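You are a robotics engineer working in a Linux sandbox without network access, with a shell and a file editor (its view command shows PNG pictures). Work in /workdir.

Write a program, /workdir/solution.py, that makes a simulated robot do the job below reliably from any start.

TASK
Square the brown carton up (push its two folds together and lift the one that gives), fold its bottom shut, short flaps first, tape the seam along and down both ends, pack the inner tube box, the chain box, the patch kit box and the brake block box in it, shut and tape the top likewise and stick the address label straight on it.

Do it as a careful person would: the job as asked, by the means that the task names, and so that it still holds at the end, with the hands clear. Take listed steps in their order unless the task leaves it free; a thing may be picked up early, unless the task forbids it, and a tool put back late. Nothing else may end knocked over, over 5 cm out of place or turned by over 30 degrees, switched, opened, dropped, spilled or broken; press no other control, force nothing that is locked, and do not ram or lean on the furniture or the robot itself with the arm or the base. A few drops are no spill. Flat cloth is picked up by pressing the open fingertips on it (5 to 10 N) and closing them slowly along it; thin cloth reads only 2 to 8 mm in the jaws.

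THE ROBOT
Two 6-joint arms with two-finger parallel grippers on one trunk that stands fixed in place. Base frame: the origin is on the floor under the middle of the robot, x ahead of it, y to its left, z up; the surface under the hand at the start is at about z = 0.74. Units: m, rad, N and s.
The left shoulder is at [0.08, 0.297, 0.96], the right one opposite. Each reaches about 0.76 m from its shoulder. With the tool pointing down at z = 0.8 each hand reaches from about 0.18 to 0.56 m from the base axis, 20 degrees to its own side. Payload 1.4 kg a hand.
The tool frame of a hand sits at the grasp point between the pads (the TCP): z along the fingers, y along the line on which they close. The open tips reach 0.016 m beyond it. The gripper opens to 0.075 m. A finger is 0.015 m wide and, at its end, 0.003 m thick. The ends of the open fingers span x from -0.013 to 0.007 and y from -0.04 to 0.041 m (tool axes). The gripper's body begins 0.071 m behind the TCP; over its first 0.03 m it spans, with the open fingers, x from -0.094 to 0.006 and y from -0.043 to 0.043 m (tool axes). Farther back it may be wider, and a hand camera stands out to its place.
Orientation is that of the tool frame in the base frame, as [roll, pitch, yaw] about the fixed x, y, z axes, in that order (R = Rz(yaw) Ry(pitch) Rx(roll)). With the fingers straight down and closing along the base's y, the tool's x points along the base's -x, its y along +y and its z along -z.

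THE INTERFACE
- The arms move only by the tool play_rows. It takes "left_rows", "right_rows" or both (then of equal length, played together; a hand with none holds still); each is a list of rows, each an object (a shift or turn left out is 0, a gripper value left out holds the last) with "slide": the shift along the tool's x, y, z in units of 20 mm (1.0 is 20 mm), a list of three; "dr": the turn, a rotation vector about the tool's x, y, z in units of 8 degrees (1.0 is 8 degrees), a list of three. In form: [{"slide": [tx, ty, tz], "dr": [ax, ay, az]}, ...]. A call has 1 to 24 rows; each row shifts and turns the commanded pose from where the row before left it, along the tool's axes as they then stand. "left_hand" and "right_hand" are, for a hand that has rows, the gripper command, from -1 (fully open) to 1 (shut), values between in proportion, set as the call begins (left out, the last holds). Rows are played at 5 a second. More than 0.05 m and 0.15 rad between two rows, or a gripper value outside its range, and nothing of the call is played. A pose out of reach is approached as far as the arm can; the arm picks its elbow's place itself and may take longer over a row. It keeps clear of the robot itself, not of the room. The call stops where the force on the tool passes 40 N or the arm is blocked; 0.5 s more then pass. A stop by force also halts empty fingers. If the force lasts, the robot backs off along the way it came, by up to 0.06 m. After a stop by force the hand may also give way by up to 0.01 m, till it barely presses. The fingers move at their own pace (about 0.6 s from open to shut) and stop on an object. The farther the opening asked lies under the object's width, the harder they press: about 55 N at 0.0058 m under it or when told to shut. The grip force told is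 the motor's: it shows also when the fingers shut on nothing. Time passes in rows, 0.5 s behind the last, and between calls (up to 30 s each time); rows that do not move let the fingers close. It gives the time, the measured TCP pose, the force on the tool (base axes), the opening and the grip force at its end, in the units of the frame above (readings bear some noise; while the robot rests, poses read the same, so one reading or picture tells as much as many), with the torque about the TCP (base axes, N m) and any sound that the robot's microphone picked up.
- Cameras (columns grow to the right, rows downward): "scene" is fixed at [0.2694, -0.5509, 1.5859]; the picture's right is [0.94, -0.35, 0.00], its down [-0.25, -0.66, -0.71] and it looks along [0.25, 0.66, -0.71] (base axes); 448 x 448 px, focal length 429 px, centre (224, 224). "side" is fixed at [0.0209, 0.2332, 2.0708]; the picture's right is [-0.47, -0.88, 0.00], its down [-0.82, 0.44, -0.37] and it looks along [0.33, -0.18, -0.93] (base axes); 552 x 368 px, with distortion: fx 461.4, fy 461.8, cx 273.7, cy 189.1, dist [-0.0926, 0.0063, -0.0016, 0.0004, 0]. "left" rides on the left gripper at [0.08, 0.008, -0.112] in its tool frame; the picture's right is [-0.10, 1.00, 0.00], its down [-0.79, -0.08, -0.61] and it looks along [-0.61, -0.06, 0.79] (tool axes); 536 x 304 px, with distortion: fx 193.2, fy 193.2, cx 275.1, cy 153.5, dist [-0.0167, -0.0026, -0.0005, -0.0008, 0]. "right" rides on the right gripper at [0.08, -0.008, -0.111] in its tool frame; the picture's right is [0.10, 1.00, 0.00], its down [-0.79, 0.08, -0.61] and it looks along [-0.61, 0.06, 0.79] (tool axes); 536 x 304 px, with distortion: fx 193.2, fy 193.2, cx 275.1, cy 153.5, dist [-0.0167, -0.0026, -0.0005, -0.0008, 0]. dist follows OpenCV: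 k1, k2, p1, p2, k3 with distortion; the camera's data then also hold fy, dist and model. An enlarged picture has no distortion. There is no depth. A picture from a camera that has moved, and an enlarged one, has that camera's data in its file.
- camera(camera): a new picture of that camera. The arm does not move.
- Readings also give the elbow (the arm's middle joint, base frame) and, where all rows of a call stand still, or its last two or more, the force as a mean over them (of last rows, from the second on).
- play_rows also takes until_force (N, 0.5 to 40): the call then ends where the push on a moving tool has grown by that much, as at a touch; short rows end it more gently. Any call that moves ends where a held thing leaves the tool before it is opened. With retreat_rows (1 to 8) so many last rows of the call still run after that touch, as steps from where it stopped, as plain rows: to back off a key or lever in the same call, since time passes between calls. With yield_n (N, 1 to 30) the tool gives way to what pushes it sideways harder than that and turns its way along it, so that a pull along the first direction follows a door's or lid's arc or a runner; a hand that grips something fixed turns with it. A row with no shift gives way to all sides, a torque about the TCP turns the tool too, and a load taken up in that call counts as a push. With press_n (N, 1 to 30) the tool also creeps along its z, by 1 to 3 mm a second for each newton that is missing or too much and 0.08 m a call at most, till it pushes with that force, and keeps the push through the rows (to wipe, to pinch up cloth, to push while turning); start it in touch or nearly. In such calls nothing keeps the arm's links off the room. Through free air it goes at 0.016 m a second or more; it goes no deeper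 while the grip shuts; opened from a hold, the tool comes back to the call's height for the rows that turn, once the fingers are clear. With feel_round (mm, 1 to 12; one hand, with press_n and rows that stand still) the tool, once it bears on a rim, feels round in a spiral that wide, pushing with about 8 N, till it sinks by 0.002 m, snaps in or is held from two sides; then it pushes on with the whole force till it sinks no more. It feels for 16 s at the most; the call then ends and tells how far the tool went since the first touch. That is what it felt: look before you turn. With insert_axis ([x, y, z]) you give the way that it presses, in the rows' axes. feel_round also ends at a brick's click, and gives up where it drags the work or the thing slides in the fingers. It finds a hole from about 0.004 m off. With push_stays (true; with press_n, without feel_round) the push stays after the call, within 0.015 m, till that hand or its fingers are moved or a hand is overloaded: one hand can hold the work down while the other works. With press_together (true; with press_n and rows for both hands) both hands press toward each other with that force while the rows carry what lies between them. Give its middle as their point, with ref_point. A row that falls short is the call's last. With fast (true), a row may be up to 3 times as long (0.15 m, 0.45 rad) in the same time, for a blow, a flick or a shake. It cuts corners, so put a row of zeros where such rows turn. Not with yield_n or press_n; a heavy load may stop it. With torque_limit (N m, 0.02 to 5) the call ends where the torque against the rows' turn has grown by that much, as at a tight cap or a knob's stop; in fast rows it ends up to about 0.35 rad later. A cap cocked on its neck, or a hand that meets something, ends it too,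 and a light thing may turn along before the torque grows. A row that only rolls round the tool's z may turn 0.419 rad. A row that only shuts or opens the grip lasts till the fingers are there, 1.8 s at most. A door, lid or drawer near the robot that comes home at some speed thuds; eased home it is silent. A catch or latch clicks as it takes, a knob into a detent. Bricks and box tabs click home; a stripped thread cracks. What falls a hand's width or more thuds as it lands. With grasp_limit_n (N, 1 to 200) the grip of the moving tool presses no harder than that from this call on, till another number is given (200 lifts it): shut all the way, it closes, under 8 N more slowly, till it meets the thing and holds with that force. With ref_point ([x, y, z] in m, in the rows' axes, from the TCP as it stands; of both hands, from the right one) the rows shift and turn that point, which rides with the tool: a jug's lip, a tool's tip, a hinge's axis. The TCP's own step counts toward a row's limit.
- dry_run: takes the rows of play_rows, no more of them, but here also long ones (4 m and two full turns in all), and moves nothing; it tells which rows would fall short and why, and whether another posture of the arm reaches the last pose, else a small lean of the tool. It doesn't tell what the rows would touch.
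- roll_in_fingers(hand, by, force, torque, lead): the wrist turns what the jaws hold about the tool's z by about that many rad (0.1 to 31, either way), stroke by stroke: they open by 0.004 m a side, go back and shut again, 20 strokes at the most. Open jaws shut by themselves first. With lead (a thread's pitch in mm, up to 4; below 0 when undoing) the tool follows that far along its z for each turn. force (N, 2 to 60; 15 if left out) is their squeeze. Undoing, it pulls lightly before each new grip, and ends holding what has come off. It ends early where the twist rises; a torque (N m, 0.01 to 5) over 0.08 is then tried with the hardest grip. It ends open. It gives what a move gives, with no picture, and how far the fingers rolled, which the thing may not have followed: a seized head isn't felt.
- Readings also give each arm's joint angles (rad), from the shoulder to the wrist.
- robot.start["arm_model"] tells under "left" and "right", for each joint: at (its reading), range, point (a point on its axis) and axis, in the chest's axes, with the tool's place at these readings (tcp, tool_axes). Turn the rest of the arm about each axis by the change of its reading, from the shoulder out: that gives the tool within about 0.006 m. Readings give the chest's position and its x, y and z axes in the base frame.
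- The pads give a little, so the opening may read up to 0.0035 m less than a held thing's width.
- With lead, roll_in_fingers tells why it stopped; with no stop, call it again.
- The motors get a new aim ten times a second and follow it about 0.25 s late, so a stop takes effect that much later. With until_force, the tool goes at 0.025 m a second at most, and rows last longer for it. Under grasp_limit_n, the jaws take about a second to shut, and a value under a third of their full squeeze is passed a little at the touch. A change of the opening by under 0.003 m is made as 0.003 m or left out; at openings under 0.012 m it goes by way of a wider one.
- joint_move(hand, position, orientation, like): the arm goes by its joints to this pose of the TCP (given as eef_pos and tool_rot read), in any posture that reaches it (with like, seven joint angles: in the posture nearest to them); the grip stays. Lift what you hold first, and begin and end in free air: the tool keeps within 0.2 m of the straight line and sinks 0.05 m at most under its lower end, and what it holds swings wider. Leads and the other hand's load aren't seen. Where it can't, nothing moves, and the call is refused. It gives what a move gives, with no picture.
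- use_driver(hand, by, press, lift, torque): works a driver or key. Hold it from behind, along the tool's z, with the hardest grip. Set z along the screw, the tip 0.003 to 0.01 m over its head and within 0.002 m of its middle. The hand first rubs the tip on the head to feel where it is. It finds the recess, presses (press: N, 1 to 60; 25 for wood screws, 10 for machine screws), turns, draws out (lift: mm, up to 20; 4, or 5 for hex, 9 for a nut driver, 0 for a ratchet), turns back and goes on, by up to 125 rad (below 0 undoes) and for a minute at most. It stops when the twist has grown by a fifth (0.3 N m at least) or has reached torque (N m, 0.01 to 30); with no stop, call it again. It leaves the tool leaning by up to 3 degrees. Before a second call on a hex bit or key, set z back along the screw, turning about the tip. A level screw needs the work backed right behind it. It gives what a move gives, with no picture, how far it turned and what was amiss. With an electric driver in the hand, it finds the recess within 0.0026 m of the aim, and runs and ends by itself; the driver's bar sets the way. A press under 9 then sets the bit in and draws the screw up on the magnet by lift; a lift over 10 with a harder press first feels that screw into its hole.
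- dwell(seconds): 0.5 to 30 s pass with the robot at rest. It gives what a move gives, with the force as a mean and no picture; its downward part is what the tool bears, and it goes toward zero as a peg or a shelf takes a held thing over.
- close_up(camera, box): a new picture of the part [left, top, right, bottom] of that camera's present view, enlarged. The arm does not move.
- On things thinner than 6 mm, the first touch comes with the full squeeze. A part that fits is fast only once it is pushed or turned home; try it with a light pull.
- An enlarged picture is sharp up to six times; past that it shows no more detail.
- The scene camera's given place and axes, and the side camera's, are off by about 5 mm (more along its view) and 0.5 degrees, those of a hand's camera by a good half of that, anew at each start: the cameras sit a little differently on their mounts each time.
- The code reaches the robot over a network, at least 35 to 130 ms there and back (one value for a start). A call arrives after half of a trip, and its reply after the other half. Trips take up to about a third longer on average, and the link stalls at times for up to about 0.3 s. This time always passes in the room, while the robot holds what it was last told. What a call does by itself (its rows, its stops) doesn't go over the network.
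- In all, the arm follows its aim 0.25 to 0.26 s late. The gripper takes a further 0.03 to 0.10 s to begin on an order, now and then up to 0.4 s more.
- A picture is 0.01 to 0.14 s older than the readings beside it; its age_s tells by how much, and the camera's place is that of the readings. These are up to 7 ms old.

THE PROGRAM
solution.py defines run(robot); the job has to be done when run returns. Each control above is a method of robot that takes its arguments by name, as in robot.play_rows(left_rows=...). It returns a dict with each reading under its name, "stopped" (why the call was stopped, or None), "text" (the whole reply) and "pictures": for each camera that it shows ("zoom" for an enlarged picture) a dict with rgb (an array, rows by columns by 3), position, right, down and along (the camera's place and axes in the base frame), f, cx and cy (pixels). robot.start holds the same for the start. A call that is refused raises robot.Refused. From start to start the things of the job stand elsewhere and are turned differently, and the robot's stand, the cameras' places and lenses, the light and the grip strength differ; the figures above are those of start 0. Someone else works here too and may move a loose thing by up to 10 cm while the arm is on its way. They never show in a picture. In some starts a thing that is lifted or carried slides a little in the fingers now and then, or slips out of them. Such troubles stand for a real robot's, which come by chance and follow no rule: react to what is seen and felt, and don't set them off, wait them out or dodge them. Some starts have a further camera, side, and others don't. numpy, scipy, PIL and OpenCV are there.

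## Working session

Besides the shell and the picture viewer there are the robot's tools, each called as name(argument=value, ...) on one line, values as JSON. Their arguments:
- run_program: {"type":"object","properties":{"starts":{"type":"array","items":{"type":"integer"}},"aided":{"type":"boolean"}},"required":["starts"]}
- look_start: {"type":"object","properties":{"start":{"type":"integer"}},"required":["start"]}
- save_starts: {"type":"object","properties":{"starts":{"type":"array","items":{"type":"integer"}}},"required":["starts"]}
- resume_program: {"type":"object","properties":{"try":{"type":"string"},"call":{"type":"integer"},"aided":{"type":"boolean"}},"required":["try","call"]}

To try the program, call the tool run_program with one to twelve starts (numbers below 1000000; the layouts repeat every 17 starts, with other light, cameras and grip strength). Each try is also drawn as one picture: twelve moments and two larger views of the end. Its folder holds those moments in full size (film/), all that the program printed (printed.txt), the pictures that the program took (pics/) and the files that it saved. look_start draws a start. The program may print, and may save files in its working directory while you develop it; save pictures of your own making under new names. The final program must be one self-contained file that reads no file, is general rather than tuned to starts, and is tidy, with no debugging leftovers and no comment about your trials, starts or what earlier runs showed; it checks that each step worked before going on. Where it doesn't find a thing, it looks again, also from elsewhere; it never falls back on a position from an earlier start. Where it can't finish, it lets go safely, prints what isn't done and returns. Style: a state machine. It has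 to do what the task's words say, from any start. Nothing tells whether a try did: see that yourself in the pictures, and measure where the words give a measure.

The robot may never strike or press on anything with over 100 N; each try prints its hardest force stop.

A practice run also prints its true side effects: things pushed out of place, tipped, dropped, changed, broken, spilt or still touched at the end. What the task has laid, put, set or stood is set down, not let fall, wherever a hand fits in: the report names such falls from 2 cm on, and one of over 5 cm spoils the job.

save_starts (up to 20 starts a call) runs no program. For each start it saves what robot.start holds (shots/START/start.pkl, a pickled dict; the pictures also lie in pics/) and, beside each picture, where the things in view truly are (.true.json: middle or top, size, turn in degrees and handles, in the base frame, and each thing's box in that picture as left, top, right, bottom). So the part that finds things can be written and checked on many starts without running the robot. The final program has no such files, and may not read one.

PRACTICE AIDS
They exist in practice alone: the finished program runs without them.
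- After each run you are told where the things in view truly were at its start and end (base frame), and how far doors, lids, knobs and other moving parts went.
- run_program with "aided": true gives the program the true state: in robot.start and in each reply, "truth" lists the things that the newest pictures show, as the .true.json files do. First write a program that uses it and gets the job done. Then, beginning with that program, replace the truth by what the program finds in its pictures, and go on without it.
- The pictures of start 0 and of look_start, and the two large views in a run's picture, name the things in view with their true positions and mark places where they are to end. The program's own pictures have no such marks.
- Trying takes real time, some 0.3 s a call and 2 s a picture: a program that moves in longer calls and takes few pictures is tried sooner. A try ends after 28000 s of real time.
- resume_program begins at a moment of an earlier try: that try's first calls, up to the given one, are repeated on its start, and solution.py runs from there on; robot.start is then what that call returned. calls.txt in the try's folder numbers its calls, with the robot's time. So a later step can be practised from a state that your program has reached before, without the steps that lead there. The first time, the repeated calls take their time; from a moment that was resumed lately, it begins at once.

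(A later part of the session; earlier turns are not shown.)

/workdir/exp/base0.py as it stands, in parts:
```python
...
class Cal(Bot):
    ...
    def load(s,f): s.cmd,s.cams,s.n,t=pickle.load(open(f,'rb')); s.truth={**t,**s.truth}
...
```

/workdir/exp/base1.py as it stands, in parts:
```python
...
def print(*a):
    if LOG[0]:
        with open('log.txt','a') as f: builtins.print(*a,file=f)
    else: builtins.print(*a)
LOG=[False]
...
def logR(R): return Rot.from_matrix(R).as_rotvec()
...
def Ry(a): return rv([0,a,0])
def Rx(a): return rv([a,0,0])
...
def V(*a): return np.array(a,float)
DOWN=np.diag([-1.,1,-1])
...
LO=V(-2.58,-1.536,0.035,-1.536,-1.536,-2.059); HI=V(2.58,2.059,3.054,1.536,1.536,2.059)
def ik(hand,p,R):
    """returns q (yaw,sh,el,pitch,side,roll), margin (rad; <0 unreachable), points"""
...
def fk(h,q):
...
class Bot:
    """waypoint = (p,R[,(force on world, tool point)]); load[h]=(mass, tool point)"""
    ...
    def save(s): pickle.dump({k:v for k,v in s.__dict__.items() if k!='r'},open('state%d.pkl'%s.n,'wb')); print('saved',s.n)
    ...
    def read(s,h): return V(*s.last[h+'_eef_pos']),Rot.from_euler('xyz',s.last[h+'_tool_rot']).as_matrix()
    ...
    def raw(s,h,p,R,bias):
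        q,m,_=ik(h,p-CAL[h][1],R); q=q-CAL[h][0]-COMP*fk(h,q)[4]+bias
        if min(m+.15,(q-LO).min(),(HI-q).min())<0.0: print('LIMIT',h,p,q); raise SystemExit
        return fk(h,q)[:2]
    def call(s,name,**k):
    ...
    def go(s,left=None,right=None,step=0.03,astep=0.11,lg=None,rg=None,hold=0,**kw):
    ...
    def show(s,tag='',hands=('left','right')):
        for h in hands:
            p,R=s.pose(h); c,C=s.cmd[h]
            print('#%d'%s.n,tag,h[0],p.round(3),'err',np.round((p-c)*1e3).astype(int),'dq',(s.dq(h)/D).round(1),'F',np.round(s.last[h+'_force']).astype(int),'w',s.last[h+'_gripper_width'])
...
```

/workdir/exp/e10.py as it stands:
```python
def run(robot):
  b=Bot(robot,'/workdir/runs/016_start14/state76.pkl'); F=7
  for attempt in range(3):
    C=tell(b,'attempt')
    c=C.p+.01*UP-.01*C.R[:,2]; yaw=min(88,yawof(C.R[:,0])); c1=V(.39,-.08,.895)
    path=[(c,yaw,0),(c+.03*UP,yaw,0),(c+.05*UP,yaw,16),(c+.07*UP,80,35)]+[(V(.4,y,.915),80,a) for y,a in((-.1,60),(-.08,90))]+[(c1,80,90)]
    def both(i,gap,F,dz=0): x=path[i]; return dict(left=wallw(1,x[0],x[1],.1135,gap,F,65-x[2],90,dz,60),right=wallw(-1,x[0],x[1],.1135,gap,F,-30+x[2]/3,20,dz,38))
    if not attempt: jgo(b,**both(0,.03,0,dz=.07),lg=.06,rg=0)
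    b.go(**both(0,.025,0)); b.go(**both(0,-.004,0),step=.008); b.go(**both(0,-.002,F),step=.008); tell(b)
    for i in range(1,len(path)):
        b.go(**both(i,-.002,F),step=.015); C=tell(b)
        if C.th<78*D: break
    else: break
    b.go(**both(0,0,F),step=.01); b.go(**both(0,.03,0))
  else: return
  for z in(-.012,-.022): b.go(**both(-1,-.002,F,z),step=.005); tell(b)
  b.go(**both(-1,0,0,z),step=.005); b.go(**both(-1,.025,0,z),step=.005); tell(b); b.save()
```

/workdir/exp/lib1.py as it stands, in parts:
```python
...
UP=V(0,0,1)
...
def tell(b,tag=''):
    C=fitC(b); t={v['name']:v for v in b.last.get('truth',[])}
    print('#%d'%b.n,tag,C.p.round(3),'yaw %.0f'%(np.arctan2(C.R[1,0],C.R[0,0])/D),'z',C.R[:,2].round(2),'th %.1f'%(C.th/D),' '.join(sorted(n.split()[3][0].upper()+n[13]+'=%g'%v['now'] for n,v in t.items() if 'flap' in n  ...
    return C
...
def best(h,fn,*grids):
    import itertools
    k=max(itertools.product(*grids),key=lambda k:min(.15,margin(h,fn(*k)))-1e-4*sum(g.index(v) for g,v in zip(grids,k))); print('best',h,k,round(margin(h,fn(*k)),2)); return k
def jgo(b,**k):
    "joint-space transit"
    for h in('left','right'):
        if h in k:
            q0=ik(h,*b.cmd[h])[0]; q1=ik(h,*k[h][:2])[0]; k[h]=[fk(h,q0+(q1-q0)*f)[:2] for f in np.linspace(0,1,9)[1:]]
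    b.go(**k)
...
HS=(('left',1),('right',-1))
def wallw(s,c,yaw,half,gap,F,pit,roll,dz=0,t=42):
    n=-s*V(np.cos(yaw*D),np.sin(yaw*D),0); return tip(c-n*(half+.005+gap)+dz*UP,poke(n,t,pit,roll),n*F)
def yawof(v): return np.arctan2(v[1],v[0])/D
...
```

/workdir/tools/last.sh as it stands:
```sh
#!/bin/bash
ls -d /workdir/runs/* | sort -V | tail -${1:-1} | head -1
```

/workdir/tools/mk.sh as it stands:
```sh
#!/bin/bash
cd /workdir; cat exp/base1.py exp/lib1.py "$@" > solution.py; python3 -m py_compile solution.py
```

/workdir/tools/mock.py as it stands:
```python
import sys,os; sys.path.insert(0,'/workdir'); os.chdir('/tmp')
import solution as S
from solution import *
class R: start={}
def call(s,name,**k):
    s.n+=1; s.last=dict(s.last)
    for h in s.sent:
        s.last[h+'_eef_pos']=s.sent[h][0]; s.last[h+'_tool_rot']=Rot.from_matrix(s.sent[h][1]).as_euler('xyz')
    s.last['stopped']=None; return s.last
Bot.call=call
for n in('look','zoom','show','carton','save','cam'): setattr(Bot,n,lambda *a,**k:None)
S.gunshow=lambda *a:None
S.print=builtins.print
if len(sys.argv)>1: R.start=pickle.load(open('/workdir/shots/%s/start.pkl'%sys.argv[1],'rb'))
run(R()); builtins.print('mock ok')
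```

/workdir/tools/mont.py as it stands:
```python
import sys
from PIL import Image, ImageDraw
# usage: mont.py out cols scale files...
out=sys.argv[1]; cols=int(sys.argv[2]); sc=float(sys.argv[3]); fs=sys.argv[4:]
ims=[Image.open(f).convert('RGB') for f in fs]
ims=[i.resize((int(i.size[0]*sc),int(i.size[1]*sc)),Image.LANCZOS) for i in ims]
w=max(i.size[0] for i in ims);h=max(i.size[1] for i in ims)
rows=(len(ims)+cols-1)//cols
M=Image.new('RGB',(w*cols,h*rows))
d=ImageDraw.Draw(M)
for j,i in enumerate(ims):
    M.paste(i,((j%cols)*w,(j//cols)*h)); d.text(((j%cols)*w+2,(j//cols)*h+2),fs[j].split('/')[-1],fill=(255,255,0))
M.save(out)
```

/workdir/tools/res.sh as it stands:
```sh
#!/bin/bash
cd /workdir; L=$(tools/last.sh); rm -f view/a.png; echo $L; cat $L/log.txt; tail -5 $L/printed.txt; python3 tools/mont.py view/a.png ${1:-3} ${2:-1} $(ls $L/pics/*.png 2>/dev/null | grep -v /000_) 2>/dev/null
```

resume_program(try="016_start14", call=76, aided=true)

```text
start 14: the program ran to its end; ended at 159 s after 8 calls; force stops 0; side effects: none; picture: runs/038_start14/film.png
truly, at the start (base frame, m): brown carton middle [0.4, -0.04, 0.742], turned -90.0 degrees; inner tube box middle [0.32, 0.155, 0.761], turned 2.0 degrees; brown carton inside top [0.355, -0.04, 0.823], turned -90.0 degrees; chain box middle [0.298, 0.248, 0.755], turned 59.0 degrees; patch kit box middle [0.45, 0.15, 0.752], turned -93.0 degrees; brake block box middle [0.423, 0.265, 0.755], turned -76.0 degrees; address label middle [0.575, 0.19, 0.815], turned -90.0 degrees; brown carton left bottom flap middle [0.313, -0.01, 0.748], turned to 0.0 degrees (shut 90.0, open 0.0); brown carton front bottom flap middle [0.309, -0.04, 0.742], turned to 0.0 degrees (shut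 90.0, open 0.0); brown carton back bottom flap middle [0.309, -0.2, 0.751], turned to 0.0 degrees (shut 90.0, open 0.0); brown carton left wall middle [0.4, -0.01, 0.748], turned to 2.0 degrees (shut 90.0, open 0.0); brown carton right bottom flap middle [0.312, -0.23, 0.745], turned to -0.0 degrees (shut 90.0, open 0.0); brown carton back wall middle [0.4, -0.2, 0.751], turned to 178.0 degrees (shut 90.0, open 0.0); brown carton right wall middle [0.4, -0.23, 0.745], turned to 2.0 degrees (shut 90.0, open 0.0); brown carton left top flap middle [0.487, -0.01, 0.748], turned to 0.0 degrees (shut 90.0, open 0.0); brown carton front top flap middle [0.491, -0.04, 0.742], turned to 0.0 degrees (shut 90.0, open 0.0)
truly, at the end (base frame, m): inner tube box middle [0.32, 0.155, 0.761], turned 2.0 degrees; chain box middle [0.298, 0.248, 0.755], turned 59.0 degrees; patch kit box middle [0.45, 0.15, 0.752], turned -93.0 degrees; brake block box middle [0.423, 0.265, 0.755], turned -76.0 degrees; address label middle [0.575, 0.19, 0.815], turned -90.0 degrees; brown carton left wall middle [0.393, -0.004, 0.819], turned to 69.4 degrees (shut 90.0, open 0.0); brown carton right wall middle [0.403, -0.227, 0.818], turned to 69.4 degrees (shut 90.0, open 0.0); brown carton left top flap middle [0.48, 0.0, 0.819], turned to 0.0 degrees (shut 90.0, open 0.0); brown carton right bottom flap middle [0.316, -0.231, 0.818], turned to 0.0 degrees (shut 90.0, open 0.0); brown carton left bottom flap middle [0.306, -0.008, 0.819], turned to 0.0 degrees (shut 90.0, open 0.0); brown carton right top flap middle [0.491, -0.223, 0.818], turned to -0.0 degrees (shut 90.0, open 0.0); brown carton back wall middle [0.399, -0.144, 0.895], turned to 110.6 degrees (shut 90.0, open 0.0); brown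 carton back bottom flap middle [0.308, -0.148, 0.895], turned to 0.1 degrees (shut 90.0, open 0.0); brown carton back top flap middle [0.491, -0.139, 0.895], turned to 0.1 degrees (shut 90.0, open 0.0); brown carton front top flap middle [0.488, -0.083, 0.742], turned to 1.1 degrees (shut 90.0, open 0.0); red tape gun middle [0.448, -0.433, 0.769], turned 5.0 degrees
truly, parts that move: brown carton left bottom flap turns from 90 (shut) to 0 (open) degrees: 0 at the start, 0 to 0 on the way, 0 at the end; brown carton front bottom flap turns from 90 (shut) to 0 (open) degrees: 0 at the start, 0 to 1.1 on the way, 1.1 at the end; brown carton back bottom flap turns from 90 (shut) to 0 (open) degrees: 0 at the start, 0 to 0.1 on the way, 0.1 at the end; brown carton left wall turns from 90 (shut) to 0 (open) degrees: 2 at the start, 2 to 88.8 on the way, 69.4 at the end; brown carton right bottom flap turns from 90 (shut) to 0 (open) degrees: -0 at the start, -0 to 0.1 on the way, 0 at the end; brown carton back wall turns from 90 (shut) to 0 (open) degrees: 178 at the start, 91.2 to 178 on the way, 110.6 at the end; brown carton right wall turns from 90 (shut) to 0 (open) degrees: 2 at the start, 2 to 88.8 on the way, 69.4 at the end; brown carton left top flap turns from 90 (shut) to 0 (open) degrees: 0 at the start, 0 to 0 on the way, 0 at the end
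```

```bash
cd /workdir && tools/res.sh 2 .7
```

```text
/workdir/runs/038_start14
#76 attempt [ 0.41  -0.122  0.823] yaw 88 z [ 1.   -0.03 -0.  ] th 85.8 
#80  [ 0.413 -0.122  0.825] yaw 89 z [ 1.   -0.02 -0.  ] th 88.8 
#81  [ 0.413 -0.122  0.852] yaw 89 z [ 1.   -0.02 -0.  ] th 87.8 
#82  [ 0.408 -0.12   0.856] yaw 91 z [ 0.99 -0.01 -0.12] th 77.5 
#84 attempt [ 0.398 -0.115  0.818] yaw 93 z [1.   0.05 0.  ] th 69.4 
LIMIT left [0.3864 0.0416 0.8319] [-0.341   0.8909  2.502  -1.5861 -0.7486 -1.7188]
```

```bash
cd /workdir && python3 - <<'E'
s=open('exp/base1.py').read()
s=s.replace("if min(m+.15,(q-LO).min(),(HI-q).min())<0.0: print('LIMIT',h,p,q); raise SystemExit\n","if min(m+.15,(q-LO).min(),(HI-q).min())<-0.12: print('LIMIT',h,p,q); raise SystemExit\n        q=np.clip(q,LO+.005,HI-.005)\n")
open('exp/base1.py','w').write(s)
E
sed -i 's/min(88,/min(84,/' exp/e10.py; tools/mk.sh exp/e10.py;  python3 tools/mock.py | grep -v '^#'
```

```text
mock ok
```

resume_program(try="016_start14", call=76, aided=true)

```text
start 14: the program ran to its end; ended at 177 s after 22 calls; force stops 0; side effects: spares patches is still touched; picture: runs/039_start14/film.png
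truly, at the start (base frame, m): brown carton middle [0.4, -0.04, 0.742], turned -90.0 degrees; inner tube box middle [0.32, 0.155, 0.761], turned 2.0 degrees; brown carton inside top [0.355, -0.04, 0.823], turned -90.0 degrees; chain box middle [0.298, 0.248, 0.755], turned 59.0 degrees; patch kit box middle [0.45, 0.15, 0.752], turned -93.0 degrees; brake block box middle [0.423, 0.265, 0.755], turned -76.0 degrees; address label middle [0.575, 0.19, 0.815], turned -90.0 degrees; brown carton left bottom flap middle [0.313, -0.01, 0.748], turned to 0.0 degrees (shut 90.0, open 0.0); brown carton front bottom flap middle [0.309, -0.04, 0.742], turned to 0.0 degrees (shut 90.0, open 0.0); brown carton back bottom flap middle [0.309, -0.2, 0.751], turned to 0.0 degrees (shut 90.0, open 0.0); brown carton left wall middle [0.4, -0.01, 0.748], turned to 2.0 degrees (shut 90.0, open 0.0); brown carton right bottom flap middle [0.312, -0.23, 0.745], turned to -0.0 degrees (shut 90.0, open 0.0); brown carton back wall middle [0.4, -0.2, 0.751], turned to 178.0 degrees (shut 90.0, open 0.0); brown carton right wall middle [0.4, -0.23, 0.745], turned to 2.0 degrees (shut 90.0, open 0.0); brown carton left top flap middle [0.487, -0.01, 0.748], turned to 0.0 degrees (shut 90.0, open 0.0); brown carton front top flap middle [0.491, -0.04, 0.742], turned to 0.0 degrees (shut 90.0, open 0.0)
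truly, at the end (base frame, m): inner tube box middle [0.32, 0.155, 0.761], turned 2.0 degrees; chain box middle [0.298, 0.248, 0.755], turned 59.0 degrees; patch kit box middle [0.449, 0.133, 0.752], turned -93.0 degrees; brake block box middle [0.423, 0.265, 0.755], turned -76.0 degrees; address label middle [0.575, 0.19, 0.815], turned -90.0 degrees; brown carton left wall middle [0.411, -0.006, 0.821], turned to 74.6 degrees (shut 90.0, open 0.0); brown carton right wall middle [0.409, -0.229, 0.82], turned to 74.6 degrees (shut 90.0, open 0.0); brown carton right bottom flap middle [0.321, -0.228, 0.82], turned to 0.1 degrees (shut 90.0, open 0.0); brown carton left bottom flap middle [0.324, -0.005, 0.821], turned to -0.0 degrees (shut 90.0, open 0.0); brown carton left top flap middle [0.499, -0.007, 0.821], turned to 0.1 degrees (shut 90.0, open 0.0); brown carton right top flap middle [0.496, -0.23, 0.82], turned to -0.0 degrees (shut 90.0, open 0.0); brown carton back wall middle [0.41, -0.139, 0.9], turned to 105.4 degrees (shut 90.0, open 0.0); brown carton back bottom flap middle [0.318, -0.138, 0.9], turned to 0.1 degrees (shut 90.0, open 0.0); brown carton back top flap middle [0.501, -0.14, 0.9], turned to 0.2 degrees (shut 90.0, open 0.0); brown carton front top flap middle [0.502, -0.097, 0.743], turned to 1.1 degrees (shut 90.0, open 0.0); red tape gun middle [0.448, -0.433, 0.769], turned 5.0 degrees
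truly, parts that move: brown carton left bottom flap turns from 90 (shut) to 0 (open) degrees: 0 at the start, 0 to 0 on the way, -0 at the end; brown carton front bottom flap turns from 90 (shut) to 0 (open) degrees: 0 at the start, 0 to 1.2 on the way, 1.2 at the end; brown carton back bottom flap turns from 90 (shut) to 0 (open) degrees: 0 at the start, 0 to 0.1 on the way, 0.1 at the end; brown carton left wall turns from 90 (shut) to 0 (open) degrees: 2 at the start, 2 to 87.3 on the way, 74.6 at the end; brown carton right bottom flap turns from 90 (shut) to 0 (open) degrees: -0 at the start, -0 to 0.1 on the way, 0.1 at the end; brown carton back wall turns from 90 (shut) to 0 (open) degrees: 178 at the start, 92.7 to 178 on the way, 105.4 at the end; brown carton right wall turns from 90 (shut) to 0 (open) degrees: 2 at the start, 2 to 87.3 on the way, 74.6 at the end; brown carton left top flap turns from 90 (shut) to 0 (open) degrees: 0 at the start, 0 to 0.1 on the way, 0.1 at the end
```

```bash
cd /workdir && tools/res.sh 2 .7
```

```text
/workdir/runs/039_start14
#76 attempt [ 0.41  -0.122  0.823] yaw 88 z [ 1.   -0.03 -0.  ] th 85.8 
#80  [ 0.413 -0.122  0.824] yaw 88 z [ 1.   -0.03  0.  ] th 87.3 
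#81  [ 0.413 -0.122  0.854] yaw 89 z [ 1.   -0.02  0.01] th 86.5 
#82  [ 0.407 -0.116  0.852] yaw 91 z [ 1.    0.01 -0.01] th 71.9 
#84 attempt [ 0.408 -0.12   0.82 ] yaw 90 z [ 1.   -0.01 -0.  ] th 70.9 
#87  [ 0.412 -0.12   0.824] yaw 90 z [1. 0. 0.] th 87.0 
#88  [ 0.412 -0.12   0.851] yaw 91 z [ 1.    0.01 -0.  ] th 85.9 
#89  [ 0.411 -0.118  0.851] yaw 89 z [ 1.   -0.03 -0.08] th 75.7 
#91 attempt [ 0.409 -0.118  0.821] yaw 90 z [ 1.   -0.01 -0.  ] th 74.9 
#94  [ 0.412 -0.118  0.824] yaw 90 z [ 1.  0. -0.] th 86.7 
#95  [ 0.413 -0.118  0.853] yaw 90 z [1.   0.01 0.  ] th 86.1 
#96  [ 0.414 -0.117  0.854] yaw 89 z [ 0.99 -0.04 -0.1 ] th 76.0 
```

```bash
cd /workdir
cat > exp/e10.py <<'E'
def run(robot):
    b=Bot(robot,'/workdir/runs/016_start14/state76.pkl'); C=tell(b); F=7
    c=C.p-.033*C.R[:,2]-.005*UP; yaw=yawof(C.R[:,0]); yaw1=120; c1=V(.37,-.08,.92); cm=V(.37,-.11,.92)
    k={h:best(h,lambda p,p1,r:[wallw(s,c,yaw,.1135,.03,0,s*p,r),wallw(s,cm,yaw,.1135,0,0,s*p1,r),wallw(s,c1,yaw1,.1135,.02,0,s*(p1+(15 if s<0 else 0)),r)],[40,15],[-10,0,10,20,30,45],[160 if s>0 else 20]) for h,s in HS}
    def both(c,yaw,gap,F,i,dz=0): return {h:wallw(s,c,yaw,.1135,gap,F,s*(k[h][0]*(1-i)+i*k[h][1]+(s<0)*(yaw-88)/2),k[h][2],dz-.002*s,40) for h,s in HS}
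    jgo(b,**both(c,yaw,.03,0,0,dz=.07)); b.go(**both(c,yaw,.02,0,0)); b.go(**both(c,yaw,-.005,0,0),step=.008); b.go(**both(c,yaw,-.004,F,0),step=.008); tell(b); b.show()
    for f in(.25,.5,.75,1): b.go(**both(c+(cm-c)*f,yaw,-.004,F,f*f),step=.01); tell(b)
    b.show()
    for f in(.33,.66,1): b.go(**both(cm+(c1-cm)*f,yaw+(yaw1-yaw)*f,-.004,F,1),step=.015)
    tell(b); b.show()
    for z in(.905,.895):
        c1[2]=z; b.go(**both(c1,yaw1,-.004,F,1),step=.005); tell(b)
    b.go(**both(c1,yaw1,.0,0,1),step=.005); b.go(**both(c1,yaw1,.025,0,1),step=.005); tell(b); b.save()
E
tools/mk.sh exp/e10.py && python3 tools/mock.py | grep -v '^#'
```

```text
best left (40, -10, 160) 0.5
best right (40, 10, 20) 0.19
mock ok
```

resume_program(try="016_start14", call=76, aided=true)

```text
start 14: the program ran to its end; ended at 167 s after 15 calls; force stops 0; side effects: spares carton front bottom is still touched; picture: runs/040_start14/film.png
truly, at the start (base frame, m): brown carton middle [0.4, -0.04, 0.742], turned -90.0 degrees; inner tube box middle [0.32, 0.155, 0.761], turned 2.0 degrees; brown carton inside top [0.355, -0.04, 0.823], turned -90.0 degrees; chain box middle [0.298, 0.248, 0.755], turned 59.0 degrees; patch kit box middle [0.45, 0.15, 0.752], turned -93.0 degrees; brake block box middle [0.423, 0.265, 0.755], turned -76.0 degrees; address label middle [0.575, 0.19, 0.815], turned -90.0 degrees; brown carton left bottom flap middle [0.313, -0.01, 0.748], turned to 0.0 degrees (shut 90.0, open 0.0); brown carton front bottom flap middle [0.309, -0.04, 0.742], turned to 0.0 degrees (shut 90.0, open 0.0); brown carton back bottom flap middle [0.309, -0.2, 0.751], turned to 0.0 degrees (shut 90.0, open 0.0); brown carton left wall middle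 [0.4, -0.01, 0.748], turned to 2.0 degrees (shut 90.0, open 0.0); brown carton right bottom flap middle [0.312, -0.23, 0.745], turned to -0.0 degrees (shut 90.0, open 0.0); brown carton back wall middle [0.4, -0.2, 0.751], turned to 178.0 degrees (shut 90.0, open 0.0); brown carton right wall middle [0.4, -0.23, 0.745], turned to 2.0 degrees (shut 90.0, open 0.0); brown carton left top flap middle [0.487, -0.01, 0.748], turned to 0.0 degrees (shut 90.0, open 0.0); brown carton front top flap middle [0.491, -0.04, 0.742], turned to 0.0 degrees (shut 90.0, open 0.0)
truly, at the end (base frame, m): brown carton middle [0.302, -0.122, 0.801], turned -59.0 degrees; inner tube box middle [0.32, 0.155, 0.761], turned 2.0 degrees; brown carton inside top [0.302, -0.122, 0.894], turned -59.0 degrees; chain box middle [0.298, 0.248, 0.755], turned 59.0 degrees; patch kit box middle [0.45, 0.15, 0.752], turned -93.0 degrees; brake block box middle [0.423, 0.265, 0.755], turned -76.0 degrees; address label middle [0.575, 0.19, 0.815], turned -90.0 degrees; brown carton right wall middle [0.396, -0.202, 0.872], turned to 86.2 degrees (shut 90.0, open 0.0); brown carton left wall middle [0.281, -0.01, 0.873], turned to 86.2 degrees (shut 90.0, open 0.0); brown carton left top flap middle [0.346, 0.029, 0.831], turned to -0.0 degrees (shut 90.0, open 0.0); brown carton right top flap middle [0.461, -0.163, 0.831], turned to 0.0 degrees (shut 90.0, open 0.0); brown carton right bottom flap middle [0.33, -0.242, 0.914], turned to 0.1 degrees (shut 90.0, open 0.0); brown carton left bottom flap middle [0.215, -0.05, 0.914], turned to 0.0 degrees (shut 90.0, open 0.0); brown carton back wall middle [0.374, -0.091, 0.944], turned to 93.8 degrees (shut 90.0, open 0.0); brown carton back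 top flap middle [0.443, -0.049, 0.901], turned to 0.0 degrees (shut 90.0, open 0.0); brown carton back bottom flap middle [0.305, -0.132, 0.988], turned to 0.0 degrees (shut 90.0, open 0.0)
truly, parts that move: brown carton left bottom flap turns from 90 (shut) to 0 (open) degrees: 0 at the start, 0 to 0 on the way, 0 at the end; brown carton front bottom flap turns from 90 (shut) to 0 (open) degrees: 0 at the start, 0 to 0.2 on the way, 0.2 at the end; brown carton back bottom flap turns from 90 (shut) to 0 (open) degrees: 0 at the start, 0 to 0 on the way, 0 at the end; brown carton left wall turns from 90 (shut) to 0 (open) degrees: 2 at the start, 2 to 92.1 on the way, 86.2 at the end; brown carton right bottom flap turns from 90 (shut) to 0 (open) degrees: -0 at the start, -0 to 0.1 on the way, 0.1 at the end; brown carton back wall turns from 90 (shut) to 0 (open) degrees: 178 at the start, 87.9 to 178 on the way, 93.8 at the end; brown carton right wall turns from 90 (shut) to 0 (open) degrees: 2 at the start, 2 to 92.1 on the way, 86.2 at the end; brown carton left top flap turns from 90 (shut) to 0 (open) degrees: 0 at the start, 0 to 0 on the way, -0 at the end
```

```bash
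cd /workdir && tools/res.sh 2 .7
```

```text
/workdir/runs/040_start14
#76  [ 0.41  -0.122  0.823] yaw 88 z [ 1.   -0.03 -0.  ] th 85.8 
best left (40, -10, 160) 0.5
best right (40, 10, 20) 0.19
#80  [ 0.412 -0.122  0.824] yaw 88 z [ 1.   -0.03 -0.  ] th 85.7 
#80  l [0.374 0.004 0.826] err [1 0 0] dq [0.4 0.1 0.3 3.7 4.3 2.1] F [0 7 2] w 0.0
#80  r [ 0.364 -0.244  0.829] err [-1  1 -1] dq [-0.2 -0.2 -0.1 -1.  -5.2 -1.9] F [ 0 -6 -3] w 0.0
#81  [ 0.414 -0.121  0.843] yaw 87 z [ 0.99 -0.05 -0.15] th 85.7 
#82  [ 0.414 -0.118  0.863] yaw 86 z [ 0.95 -0.08 -0.31] th 85.7 
#83  [ 0.412 -0.116  0.881] yaw 86 z [ 0.86 -0.08 -0.51] th 85.7 
#84  [ 0.401 -0.112  0.896] yaw 86 z [ 0.68 -0.07 -0.73] th 85.7 
#84  l [0.383 0.016 0.926] err [ 7  1 -4] dq [ 0.5 -0.4  0.7  0.6  5.7  2.2] F [-6  9 -1] w 0.0
#84  r [ 0.364 -0.233  0.936] err [0 2 1] dq [-0.3 -0.2  0.1 -1.5 -4.  -2.2] F [-6 -8 -1] w 0.0
#87  [ 0.388 -0.07   0.893] yaw 119 z [ 0.5   0.28 -0.82] th 91.7 
#87  l [0.308 0.029 0.931] err [-1 -1  1] dq [ 0.2  0.5 -0.3  7.3 -0.3  3.4] F [0 6 0] w 0.0
#87  r [ 0.426 -0.191  0.935] err [-2  0  2] dq [-0.6 -0.3 -0.1 -3.8 -4.5 -0.2] F [-2 -7  1] w 0.0
#88  [ 0.383 -0.072  0.888] yaw 119 z [ 0.51  0.28 -0.81] th 91.9 
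#89  [ 0.381 -0.073  0.888] yaw 119 z [ 0.52  0.29 -0.8 ] th 92.1 
#91  [ 0.338 -0.106  0.872] yaw 121 z [ 0.75  0.45 -0.48] th 86.2 
saved 91
```

```bash
cd /workdir
cat > exp/e10.py <<'E'
def run(robot):
    b=Bot(robot,'/workdir/runs/016_start14/state76.pkl'); C=tell(b); F=7
    c=C.p-.03*C.R[:,2]-.008*UP; yaw=yawof(C.R[:,0]); yaw1=120; c1=V(.38,-.07,.92); cm=V(.38,-.09,.92)
    def both(c,yaw,gap,F,pl,pr,dz=0): return {h:wallw(s,c,yaw,.1135,gap,F,pl if s>0 else -pr,160 if s>0 else 20,dz-.002*s,40) for h,s in HS}
    jgo(b,**both(c,yaw,.03,0,65,60,dz=.07)); b.go(**both(c,yaw,.02,0,65,60)); b.go(**both(c,yaw,-.005,0,65,60),step=.008); b.go(**both(c,yaw,-.004,F,65,60),step=.008); tell(b); b.show()
    for f in(.25,.5,.75,1): b.go(**both(c+(cm-c)*f**.7,yaw,-.004,F,65-85*f*f,60-65*f*f),step=.01); C=tell(b)
    b.show(); pl=-20
    for f in(.33,.66,1): b.go(**both(cm+(c1-cm)*f,yaw+(yaw1-yaw)*f,-.004,F,pl,-5+25*f),step=.015)
    for i in range(2):
        C=tell(b); e=np.cross(-C.R[:,2],UP)@C.R[:,0]/D; pl=max(pl-e,-40); print(e); b.go(**both(c1,yaw1,-.004,F,pl,20))
    for z in(.905,.895):
        c1[2]=z; b.go(**both(c1,yaw1,-.004,F,pl,20),step=.005); tell(b)
    b.go(**both(c1,yaw1,.0,0,pl,20),step=.005); b.go(**both(c1,yaw1,.025,0,pl,20),step=.005); tell(b); b.save()
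E
tools/mk.sh exp/e10.py && python3 tools/mock.py | grep -v '^#'
```

```text
57.29546298250414
57.29546298250414
mock ok
```

resume_program(try="016_start14", call=76, aided=true)

```text
start 14: the program ran to its end; ended at 172 s after 17 calls; force stops 0; side effects: none; picture: runs/041_start14/film.png
truly, at the start (base frame, m): brown carton middle [0.4, -0.04, 0.742], turned -90.0 degrees; inner tube box middle [0.32, 0.155, 0.761], turned 2.0 degrees; brown carton inside top [0.355, -0.04, 0.823], turned -90.0 degrees; chain box middle [0.298, 0.248, 0.755], turned 59.0 degrees; patch kit box middle [0.45, 0.15, 0.752], turned -93.0 degrees; brake block box middle [0.423, 0.265, 0.755], turned -76.0 degrees; address label middle [0.575, 0.19, 0.815], turned -90.0 degrees; brown carton left bottom flap middle [0.313, -0.01, 0.748], turned to 0.0 degrees (shut 90.0, open 0.0); brown carton front bottom flap middle [0.309, -0.04, 0.742], turned to 0.0 degrees (shut 90.0, open 0.0); brown carton back bottom flap middle [0.309, -0.2, 0.751], turned to 0.0 degrees (shut 90.0, open 0.0); brown carton left wall middle [0.4, -0.01, 0.748], turned to 2.0 degrees (shut 90.0, open 0.0); brown carton right bottom flap middle [0.312, -0.23, 0.745], turned to -0.0 degrees (shut 90.0, open 0.0); brown carton back wall middle [0.4, -0.2, 0.751], turned to 178.0 degrees (shut 90.0, open 0.0); brown carton right wall middle [0.4, -0.23, 0.745], turned to 2.0 degrees (shut 90.0, open 0.0); brown carton left top flap middle [0.487, -0.01, 0.748], turned to 0.0 degrees (shut 90.0, open 0.0); brown carton front top flap middle [0.491, -0.04, 0.742], turned to 0.0 degrees (shut 90.0, open 0.0)
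truly, at the end (base frame, m): brown carton middle [0.315, -0.101, 0.871], turned -53.0 degrees; inner tube box middle [0.32, 0.155, 0.761], turned 2.0 degrees; brown carton inside top [0.38, -0.052, 0.916], turned -53.0 degrees; chain box middle [0.298, 0.248, 0.755], turned 59.0 degrees; patch kit box middle [0.45, 0.15, 0.752], turned -93.0 degrees; brake block box middle [0.423, 0.265, 0.755], turned -76.0 degrees; address label middle [0.575, 0.19, 0.815], turned -90.0 degrees; brown carton left wall middle [0.321, 0.023, 0.871], turned to 77.4 degrees (shut 90.0, open 0.0); brown carton right wall middle [0.457, -0.155, 0.871], turned to 77.4 degrees (shut 90.0, open 0.0); brown carton right bottom flap middle [0.457, -0.155, 0.959], turned to 0.1 degrees (shut 90.0, open 0.0); brown carton left bottom flap middle [0.321, 0.023, 0.959], turned to -0.0 degrees (shut 90.0, open 0.0); brown carton left top flap middle [0.321, 0.023, 0.784], turned to 0.0 degrees (shut 90.0, open 0.0); brown carton right top flap middle [0.457, -0.155, 0.784], turned to -0.0 degrees (shut 90.0, open 0.0); brown carton back wall middle [0.463, -0.031, 0.871], turned to 102.6 degrees (shut 90.0, open 0.0); brown carton back bottom flap middle [0.463, -0.031, 0.963], turned to -0.0 degrees (shut 90.0, open 0.0); brown carton front bottom flap middle [0.315, -0.101, 0.963], turned to 0.3 degrees (shut 90.0, open 0.0)
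truly, parts that move: brown carton left bottom flap turns from 90 (shut) to 0 (open) degrees: 0 at the start, 0 to 0 on the way, -0 at the end; brown carton front bottom flap turns from 90 (shut) to 0 (open) degrees: 0 at the start, 0 to 0.3 on the way, 0.3 at the end; brown carton back bottom flap turns from 90 (shut) to 0 (open) degrees: 0 at the start, 0 to 0 on the way, -0 at the end; brown carton left wall turns from 90 (shut) to 0 (open) degrees: 2 at the start, 2 to 85.8 on the way, 77.4 at the end; brown carton right bottom flap turns from 90 (shut) to 0 (open) degrees: -0 at the start, -0 to 0.1 on the way, 0.1 at the end; brown carton back wall turns from 90 (shut) to 0 (open) degrees: 178 at the start, 94.2 to 178 on the way, 102.6 at the end; brown carton right wall turns from 90 (shut) to 0 (open) degrees: 2 at the start, 2 to 85.8 on the way, 77.4 at the end; brown carton left top flap turns from 90 (shut) to 0 (open) degrees: 0 at the start, 0 to 0 on the way, 0 at the end
```

```bash
cd /workdir && tools/res.sh 2 .7
```

```text
/workdir/runs/041_start14
#76  [ 0.41  -0.122  0.823] yaw 88 z [ 1.   -0.03 -0.  ] th 85.8 
#80  [ 0.412 -0.122  0.824] yaw 88 z [ 1.   -0.03  0.  ] th 85.7 
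#80  l [0.375 0.003 0.821] err [ 3 -1  3] dq [0.5 0.2 0.2 2.2 4.6 2.3] F [1 8 5] w 0.0
#80  r [ 0.364 -0.244  0.823] err [-1  2 -1] dq [-0.1 -0.2  0.2 -1.6 -5.3 -1.5] F [ 2 -7 -4] w 0.0
#81  [ 0.415 -0.111  0.855] yaw 88 z [ 0.97 -0.04 -0.25] th 85.7 
#82  [ 0.416 -0.104  0.873] yaw 87 z [ 0.91 -0.05 -0.42] th 85.7 
#83  [ 0.416 -0.098  0.888] yaw 87 z [ 0.8  -0.05 -0.6 ] th 85.7 
#84  [ 0.41  -0.092  0.898] yaw 87 z [ 0.63 -0.05 -0.77] th 85.7 
#84  l [0.395 0.035 0.923] err [ 7  1 -7] dq [ 0.3 -0.6  0.9 -0.7  6.6  0.9] F [-6  9  0] w 0.0
#84  r [ 0.38  -0.213  0.934] err [3 2 0] dq [-0.3 -0.4  0.4 -1.9 -4.2 -2.1] F [-7 -8 -1] w 0.0
#87  [ 0.392 -0.064  0.891] yaw 120 z [ 0.28  0.17 -0.94] th 84.3 
18.8062500648973
#88  [ 0.396 -0.065  0.889] yaw 119 z [ 0.26  0.14 -0.96] th 82.6 
16.949733818205882
#90  [ 0.391 -0.066  0.883] yaw 119 z [ 0.22  0.12 -0.97] th 83.3 
#91  [ 0.391 -0.067  0.882] yaw 120 z [ 0.21  0.12 -0.97] th 82.1 
#93  [ 0.389 -0.066  0.871] yaw 128 z [ 0.  0. -1.] th 77.4 
saved 93
```

```bash
cd /workdir
cat > exp/e13.py <<'E'
def run(robot):
    LOG[0]=True; rng=np.random.default_rng(1); H=('left','right'); out=[]
    rd=lambda r,h:(V(*r[h+'_eef_pos']),Rot.from_euler('xyz',r[h+'_tool_rot']).as_matrix())
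    sent={h:rd(robot.start,h) for h in H}; q={h:ik(h,*sent[h])[0] for h in H}
    for h in H:
        r=robot.joint_move(hand=h,position=sent[h][0].tolist(),orientation=list(robot.start[h+'_tool_rot']))
    def to(t,n):
        a={}
        for h in H:
            rows=[]; p,R=sent[h]
            for f in np.linspace(0,1,n+1)[1:]:
                p1,R1=fk(h,q[h]+(t[h]-q[h])*f)[:2]; rows.append({'slide':(R.T@(p1-p)/0.02).tolist(),'dr':(logR(R.T@R1)/(8*D)).tolist()}); p,R=p1,R1
            sent[h]=(p,R); a[h+'_rows']=rows
        r=robot.play_rows(**a)
        if r['stopped'] or 'reach' in r['text']: print(r['text']); raise SystemExit
        for h in H:
            out.append((h,q[h].copy(),t[h].copy(),n,ik(h,*rd(r,h))[0],r[h+'_force'],r[h+'_wrist_torque'],r[h+'_joint angles'])); q[h]=t[h]
        pickle.dump(out,open('fr.pkl','wb'))
    for p,t,pit in(((.33,.17,.95),0,10),((.42,.15,.92),40,30),((.3,.17,.88),30,0),((.45,.17,1.05),0,70)):
        c={h:ik(h,V(p[0],s*p[1]-.05,p[2]),Ry(-pit*D)@Rx(-s*t*D)@DOWN)[0] for h,s in HS}
        to(c,16)
        for i in range(14):
            to({h:np.clip(c[h]+rng.uniform(-1,1,6)*V(2,2,2,6,6,6)*D,LO+.02,HI-.02) for h in H},[3,6][i%2])
E
tools/mk.sh exp/e13.py
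```

```text
(no output)
```

run_program(starts=[14,3], aided=true)

```text
start 14: the program ran to its end; ended at 104 s after 62 calls; force stops 0; side effects: none; picture: runs/042_start14/film.png
truly, at the start (base frame, m): brown carton middle [0.4, -0.04, 0.742], turned -90.0 degrees; inner tube box middle [0.32, 0.155, 0.761], turned 2.0 degrees; brown carton inside top [0.355, -0.04, 0.823], turned -90.0 degrees; chain box middle [0.298, 0.248, 0.755], turned 59.0 degrees; patch kit box middle [0.45, 0.15, 0.752], turned -93.0 degrees; brake block box middle [0.423, 0.265, 0.755], turned -76.0 degrees; address label middle [0.575, 0.19, 0.815], turned -90.0 degrees; brown carton left bottom flap middle [0.313, -0.01, 0.748], turned to 0.0 degrees (shut 90.0, open 0.0); brown carton front bottom flap middle [0.309, -0.04, 0.742], turned to 0.0 degrees (shut 90.0, open 0.0); brown carton back bottom flap middle [0.309, -0.2, 0.751], turned to 0.0 degrees (shut 90.0, open 0.0); brown carton left wall middle [0.4, -0.01, 0.748], turned to 2.0 degrees (shut 90.0, open 0.0); brown carton right bottom flap middle [0.312, -0.23, 0.745], turned to -0.0 degrees (shut 90.0, open 0.0); brown carton back wall middle [0.4, -0.2, 0.751], turned to 178.0 degrees (shut 90.0, open 0.0); brown carton right wall middle [0.4, -0.23, 0.745], turned to 2.0 degrees (shut 90.0, open 0.0); brown carton left top flap middle [0.487, -0.01, 0.748], turned to 0.0 degrees (shut 90.0, open 0.0); brown carton front top flap middle [0.491, -0.04, 0.742], turned to 0.0 degrees (shut 90.0, open 0.0)
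truly, at the end (base frame, m): brown carton middle [0.4, -0.04, 0.742], turned -90.0 degrees; inner tube box middle [0.32, 0.155, 0.761], turned 2.0 degrees; brown carton inside top [0.355, -0.04, 0.823], turned -90.0 degrees; chain box middle [0.298, 0.248, 0.755], turned 59.0 degrees; patch kit box middle [0.45, 0.15, 0.752], turned -93.0 degrees; brake block box middle [0.423, 0.265, 0.755], turned -76.0 degrees; address label middle [0.575, 0.19, 0.815], turned -90.0 degrees; label feeder middle [0.601, 0.19, 0.777], turned -90.0 degrees; brown carton back wall middle [0.4, -0.2, 0.751], turned to 178.0 degrees (shut 90.0, open 0.0); brown carton back top flap middle [0.491, -0.2, 0.751], turned to 0.0 degrees (shut 90.0, open 0.0); brown carton right top flap middle [0.487, -0.23, 0.745], turned to -0.0 degrees (shut 90.0, open 0.0); brown carton right wall middle [0.4, -0.23, 0.745], turned to 2.0 degrees (shut 90.0, open 0.0); brown carton left top flap middle [0.487, -0.01, 0.748], turned to 0.0 degrees (shut 90.0, open 0.0); brown carton left wall middle [0.4, -0.01, 0.748], turned to 2.0 degrees (shut 90.0, open 0.0); brown carton back bottom flap middle [0.309, -0.2, 0.751], turned to 0.0 degrees (shut 90.0, open 0.0); brown carton right bottom flap middle [0.312, -0.23, 0.745], turned to -0.0 degrees (shut 90.0, open 0.0)
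truly, parts that move: brown carton left bottom flap turns from 90 (shut) to 0 (open) degrees: 0 at the start, 0 to 0 on the way, 0 at the end; brown carton front bottom flap turns from 90 (shut) to 0 (open) degrees: 0 at the start, 0 to 0 on the way, 0 at the end; brown carton back bottom flap turns from 90 (shut) to 0 (open) degrees: 0 at the start, 0 to 0 on the way, 0 at the end; brown carton left wall turns from 90 (shut) to 0 (open) degrees: 2 at the start, 2 to 2 on the way, 2 at the end; brown carton right bottom flap turns from 90 (shut) to 0 (open) degrees: -0 at the start, -0 to -0 on the way, -0 at the end; brown carton back wall turns from 90 (shut) to 0 (open) degrees: 178 at the start, 178 to 178 on the way, 178 at the end; brown carton right wall turns from 90 (shut) to 0 (open) degrees: 2 at the start, 2 to 2 on the way, 2 at the end; brown carton left top flap turns from 90 (shut) to 0 (open) degrees: 0 at the start, 0 to 0 on the way, 0 at the end

start 3: the program ran to its end; ended at 101 s after 62 calls; force stops 0; side effects: none; picture: runs/042_start3/film.png
truly, at the start (base frame, m): brown carton middle [0.45, -0.09, 0.742], turned -90.0 degrees; inner tube box middle [0.461, 0.283, 0.761], turned -176.0 degrees; brown carton inside top [0.405, -0.09, 0.823], turned -90.0 degrees; chain box middle [0.363, 0.169, 0.755], turned -29.0 degrees; patch kit box middle [0.5, 0.062, 0.752], turned 15.0 degrees; brake block box middle [0.51, 0.15, 0.755], turned -72.0 degrees; address label middle [0.625, 0.14, 0.815], turned -90.0 degrees; brown carton left bottom flap middle [0.363, -0.06, 0.748], turned to 0.0 degrees (shut 90.0, open 0.0); brown carton front bottom flap middle [0.359, -0.09, 0.742], turned to 0.0 degrees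 (shut 90.0, open 0.0); brown carton left wall middle [0.45, -0.06, 0.748], turned to 2.0 degrees (shut 90.0, open 0.0); brown carton back bottom flap middle [0.359, -0.25, 0.751], turned to 0.0 degrees (shut 90.0, open 0.0); brown carton right bottom flap middle [0.363, -0.28, 0.745], turned to -0.0 degrees (shut 90.0, open 0.0); brown carton back wall middle [0.45, -0.25, 0.751], turned to 178.0 degrees (shut 90.0, open 0.0); brown carton right wall middle [0.45, -0.28, 0.745], turned to 2.0 degrees (shut 90.0, open 0.0); brown carton left top flap middle [0.537, -0.06, 0.748], turned to 0.0 degrees (shut 90.0, open 0.0); brown carton front top flap middle [0.541, -0.09, 0.742], turned to 0.0 degrees (shut 90.0, open 0.0)
truly, at the end (base frame, m): brown carton middle [0.45, -0.09, 0.742], turned -90.0 degrees; inner tube box middle [0.461, 0.283, 0.761], turned -176.0 degrees; brown carton inside top [0.405, -0.09, 0.823], turned -90.0 degrees; chain box middle [0.363, 0.169, 0.755], turned -29.0 degrees; patch kit box middle [0.5, 0.062, 0.752], turned 15.0 degrees; brake block box middle [0.51, 0.15, 0.755], turned -72.0 degrees; address label middle [0.625, 0.14, 0.815], turned -90.0 degrees; brown carton back wall middle [0.45, -0.25, 0.751], turned to 178.0 degrees (shut 90.0, open 0.0); brown carton right wall middle [0.45, -0.28, 0.745], turned to 2.0 degrees (shut 90.0, open 0.0); brown carton back top flap middle [0.541, -0.25, 0.751], turned to 0.0 degrees (shut 90.0, open 0.0); brown carton back bottom flap middle [0.359, -0.25, 0.751], turned to 0.0 degrees (shut 90.0, open 0.0); brown carton right top flap middle [0.537, -0.28, 0.745], turned to -0.0 degrees (shut 90.0, open 0.0); brown carton right bottom flap middle [0.363, -0.28, 0.745], turned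 to -0.0 degrees (shut 90.0, open 0.0); brown carton left wall middle [0.45, -0.06, 0.748], turned to 2.0 degrees (shut 90.0, open 0.0); label feeder middle [0.651, 0.14, 0.777], turned -90.0 degrees; brown carton front top flap middle [0.541, -0.09, 0.742], turned to 0.0 degrees (shut 90.0, open 0.0)
truly, parts that move: brown carton left bottom flap turns from 90 (shut) to 0 (open) degrees: 0 at the start, 0 to 0 on the way, 0 at the end; brown carton front bottom flap turns from 90 (shut) to 0 (open) degrees: 0 at the start, 0 to 0 on the way, 0 at the end; brown carton left wall turns from 90 (shut) to 0 (open) degrees: 2 at the start, 2 to 2 on the way, 2 at the end; brown carton back bottom flap turns from 90 (shut) to 0 (open) degrees: 0 at the start, 0 to 0 on the way, 0 at the end; brown carton right bottom flap turns from 90 (shut) to 0 (open) degrees: -0 at the start, -0 to -0 on the way, -0 at the end; brown carton back wall turns from 90 (shut) to 0 (open) degrees: 178 at the start, 178 to 178 on the way, 178 at the end; brown carton right wall turns from 90 (shut) to 0 (open) degrees: 2 at the start, 2 to 2 on the way, 2 at the end; brown carton left top flap turns from 90 (shut) to 0 (open) degrees: 0 at the start, 0 to 0 on the way, 0 at the end
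```

```bash
cd /workdir && python3 - <<'E'
exec(open('/workdir/exp/base1.py').read())
import matplotlib; matplotlib.use('Agg')
E
python3 - <<'E'
exec(open('/workdir/exp/base1.py').read())
for st in(14,3):
  out=pickle.load(open(f'runs/042_start{st}/fr.pkl','rb'))
  for h in('left','right'):
    o=[x for x in out if x[0]==h]
    cmd=np.array([x[2] for x in o]); q=np.array([x[4] for x in o]); n=np.array([x[3] for x in o]); tau=np.array([fk(h,x)[4] for x in q])
    mv=np.diff(q,axis=0,prepend=q[:1]); e=(q-cmd)/D
    print(st,h,'ja-q',((np.array([x[7] for x in o])[:,[0,1,3,4,5,6]]-q)/D).std(0).round(2))
    for j in range(6):
        m=np.abs(mv[:,j])>.15*D; s=np.sign(mv[m,j]); A=np.c_[-s,np.ones(m.sum()),-s*(np.abs(tau[m,j])-np.abs(tau[m,j]).mean()),tau[m,j]-tau[m,j].mean()]
        x=np.linalg.lstsq(A,e[m,j],rcond=None)[0]; x2=np.linalg.lstsq(A[:,:2],e[m,j],rcond=None)[0]
        print('  J%d'%(j+1),m.sum(),x.round(2),'rms %.2f %.2f'%((A@x-e[m,j]).std(),(A[:,:2]@x2-e[m,j]).std()),'tau %.1f..%.1f'%(tau[:,j].min(),tau[:,j].max()),'stuck',e[~m,j].min().round(2),e[~m,j].max().round(2))
E
```

```text
14 left ja-q [17.06  0.05  0.06  0.07  0.06 13.68]
  J1 55 [ 0.07 -0.09  0.    0.  ] rms 0.11 0.11 tau 0.0..0.0 stuck -0.2 0.09
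  J2 47 [ 0.2  -0.04  0.01 -0.01] rms 0.17 0.17 tau 5.1..7.2 stuck -0.38 0.47
  J3 54 [ 0.08 -0.02  0.03 -0.16] rms 0.22 0.24 tau 4.4..6.2 stuck -0.23 0.13
  J4 57 [0.7  0.03 0.25 0.09] rms 0.43 0.45 tau 0.3..1.5 stuck -0.55 0.84
  J5 54 [0.66 0.09 1.21 0.23] rms 0.19 0.23 tau -0.2..0.3 stuck -0.56 0.54
  J6 54 [ 0.79 -0.1  -3.83 -2.48] rms 0.27 0.27 tau -0.0..0.0 stuck -1.13 0.6
14 right ja-q [ 0.05  0.05  0.06  0.06 47.64  0.05]
  J1 53 [ 0.08 -0.06  0.    0.  ] rms 0.13 0.13 tau 0.0..0.0 stuck -0.22 0.07
  J2 53 [ 0.18 -0.   -0.    0.02] rms 0.15 0.15 tau 3.7..6.8 stuck -0.14 0.56
  J3 50 [ 0.08  0.08 -0.01  0.02] rms 0.20 0.20 tau 4.2..6.3 stuck -0.5 0.34
  J4 51 [ 0.68  0.04  0.09 -0.22] rms 0.38 0.41 tau 0.0..1.6 stuck -0.63 0.99
  J5 57 [ 0.65 -0.03  0.49  0.56] rms 0.21 0.25 tau -0.4..0.1 stuck -0.57 0.61
  J6 52 [ 0.62 -0.12  3.76  4.89] rms 0.26 0.26 tau -0.0..0.0 stuck -0.67 0.83
3 left ja-q [17.11  0.04  0.05  0.07  0.06 13.75]
  J1 57 [ 0.07 -0.04  0.    0.  ] rms 0.11 0.11 tau 0.0..0.0 stuck -0.08 0.25
  J2 51 [ 0.17  0.05  0.03 -0.01] rms 0.16 0.16 tau 5.0..7.3 stuck -0.07 0.38
  J3 50 [ 0.04 -0.07 -0.05 -0.06] rms 0.20 0.20 tau 4.4..6.2 stuck -0.49 0.45
  J4 54 [0.58 0.1  0.15 0.12] rms 0.31 0.32 tau 0.3..1.5 stuck -0.42 1.12
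  J5 55 [ 0.65  0.08  0.96 -0.03] rms 0.29 0.30 tau -0.2..0.3 stuck -0.78 0.21
  J6 57 [ 0.63  0.01 -1.18 -1.  ] rms 0.29 0.29 tau -0.0..0.0 stuck 0.14 0.91
3 right ja-q [ 0.05  0.04  0.05  0.05 47.67  0.05]
  J1 55 [ 0.03 -0.1   0.    0.  ] rms 0.14 0.14 tau 0.0..0.0 stuck -0.21 0.15
  J2 54 [ 0.2  -0.07  0.01  0.03] rms 0.15 0.15 tau 3.7..6.8 stuck -0.48 0.19
  J3 49 [0.1  0.14 0.04 0.03] rms 0.22 0.22 tau 4.2..6.3 stuck -0.14 0.37
  J4 54 [ 0.6   0.09  0.06 -0.13] rms 0.36 0.36 tau 0.0..1.6 stuck -0.74 0.88
  J5 59 [ 0.64 -0.06  0.5   0.54] rms 0.29 0.32 tau -0.4..0.1 stuck 0.43 0.43
  J6 52 [ 0.61 -0.12 -6.02 16.42] rms 0.33 0.35 tau -0.0..0.0 stuck -0.84 0.79Traceback (most recent call last):
  File "<stdin>", line 2, in <module>
ModuleNotFoundError: No module named 'matplotlib'
```

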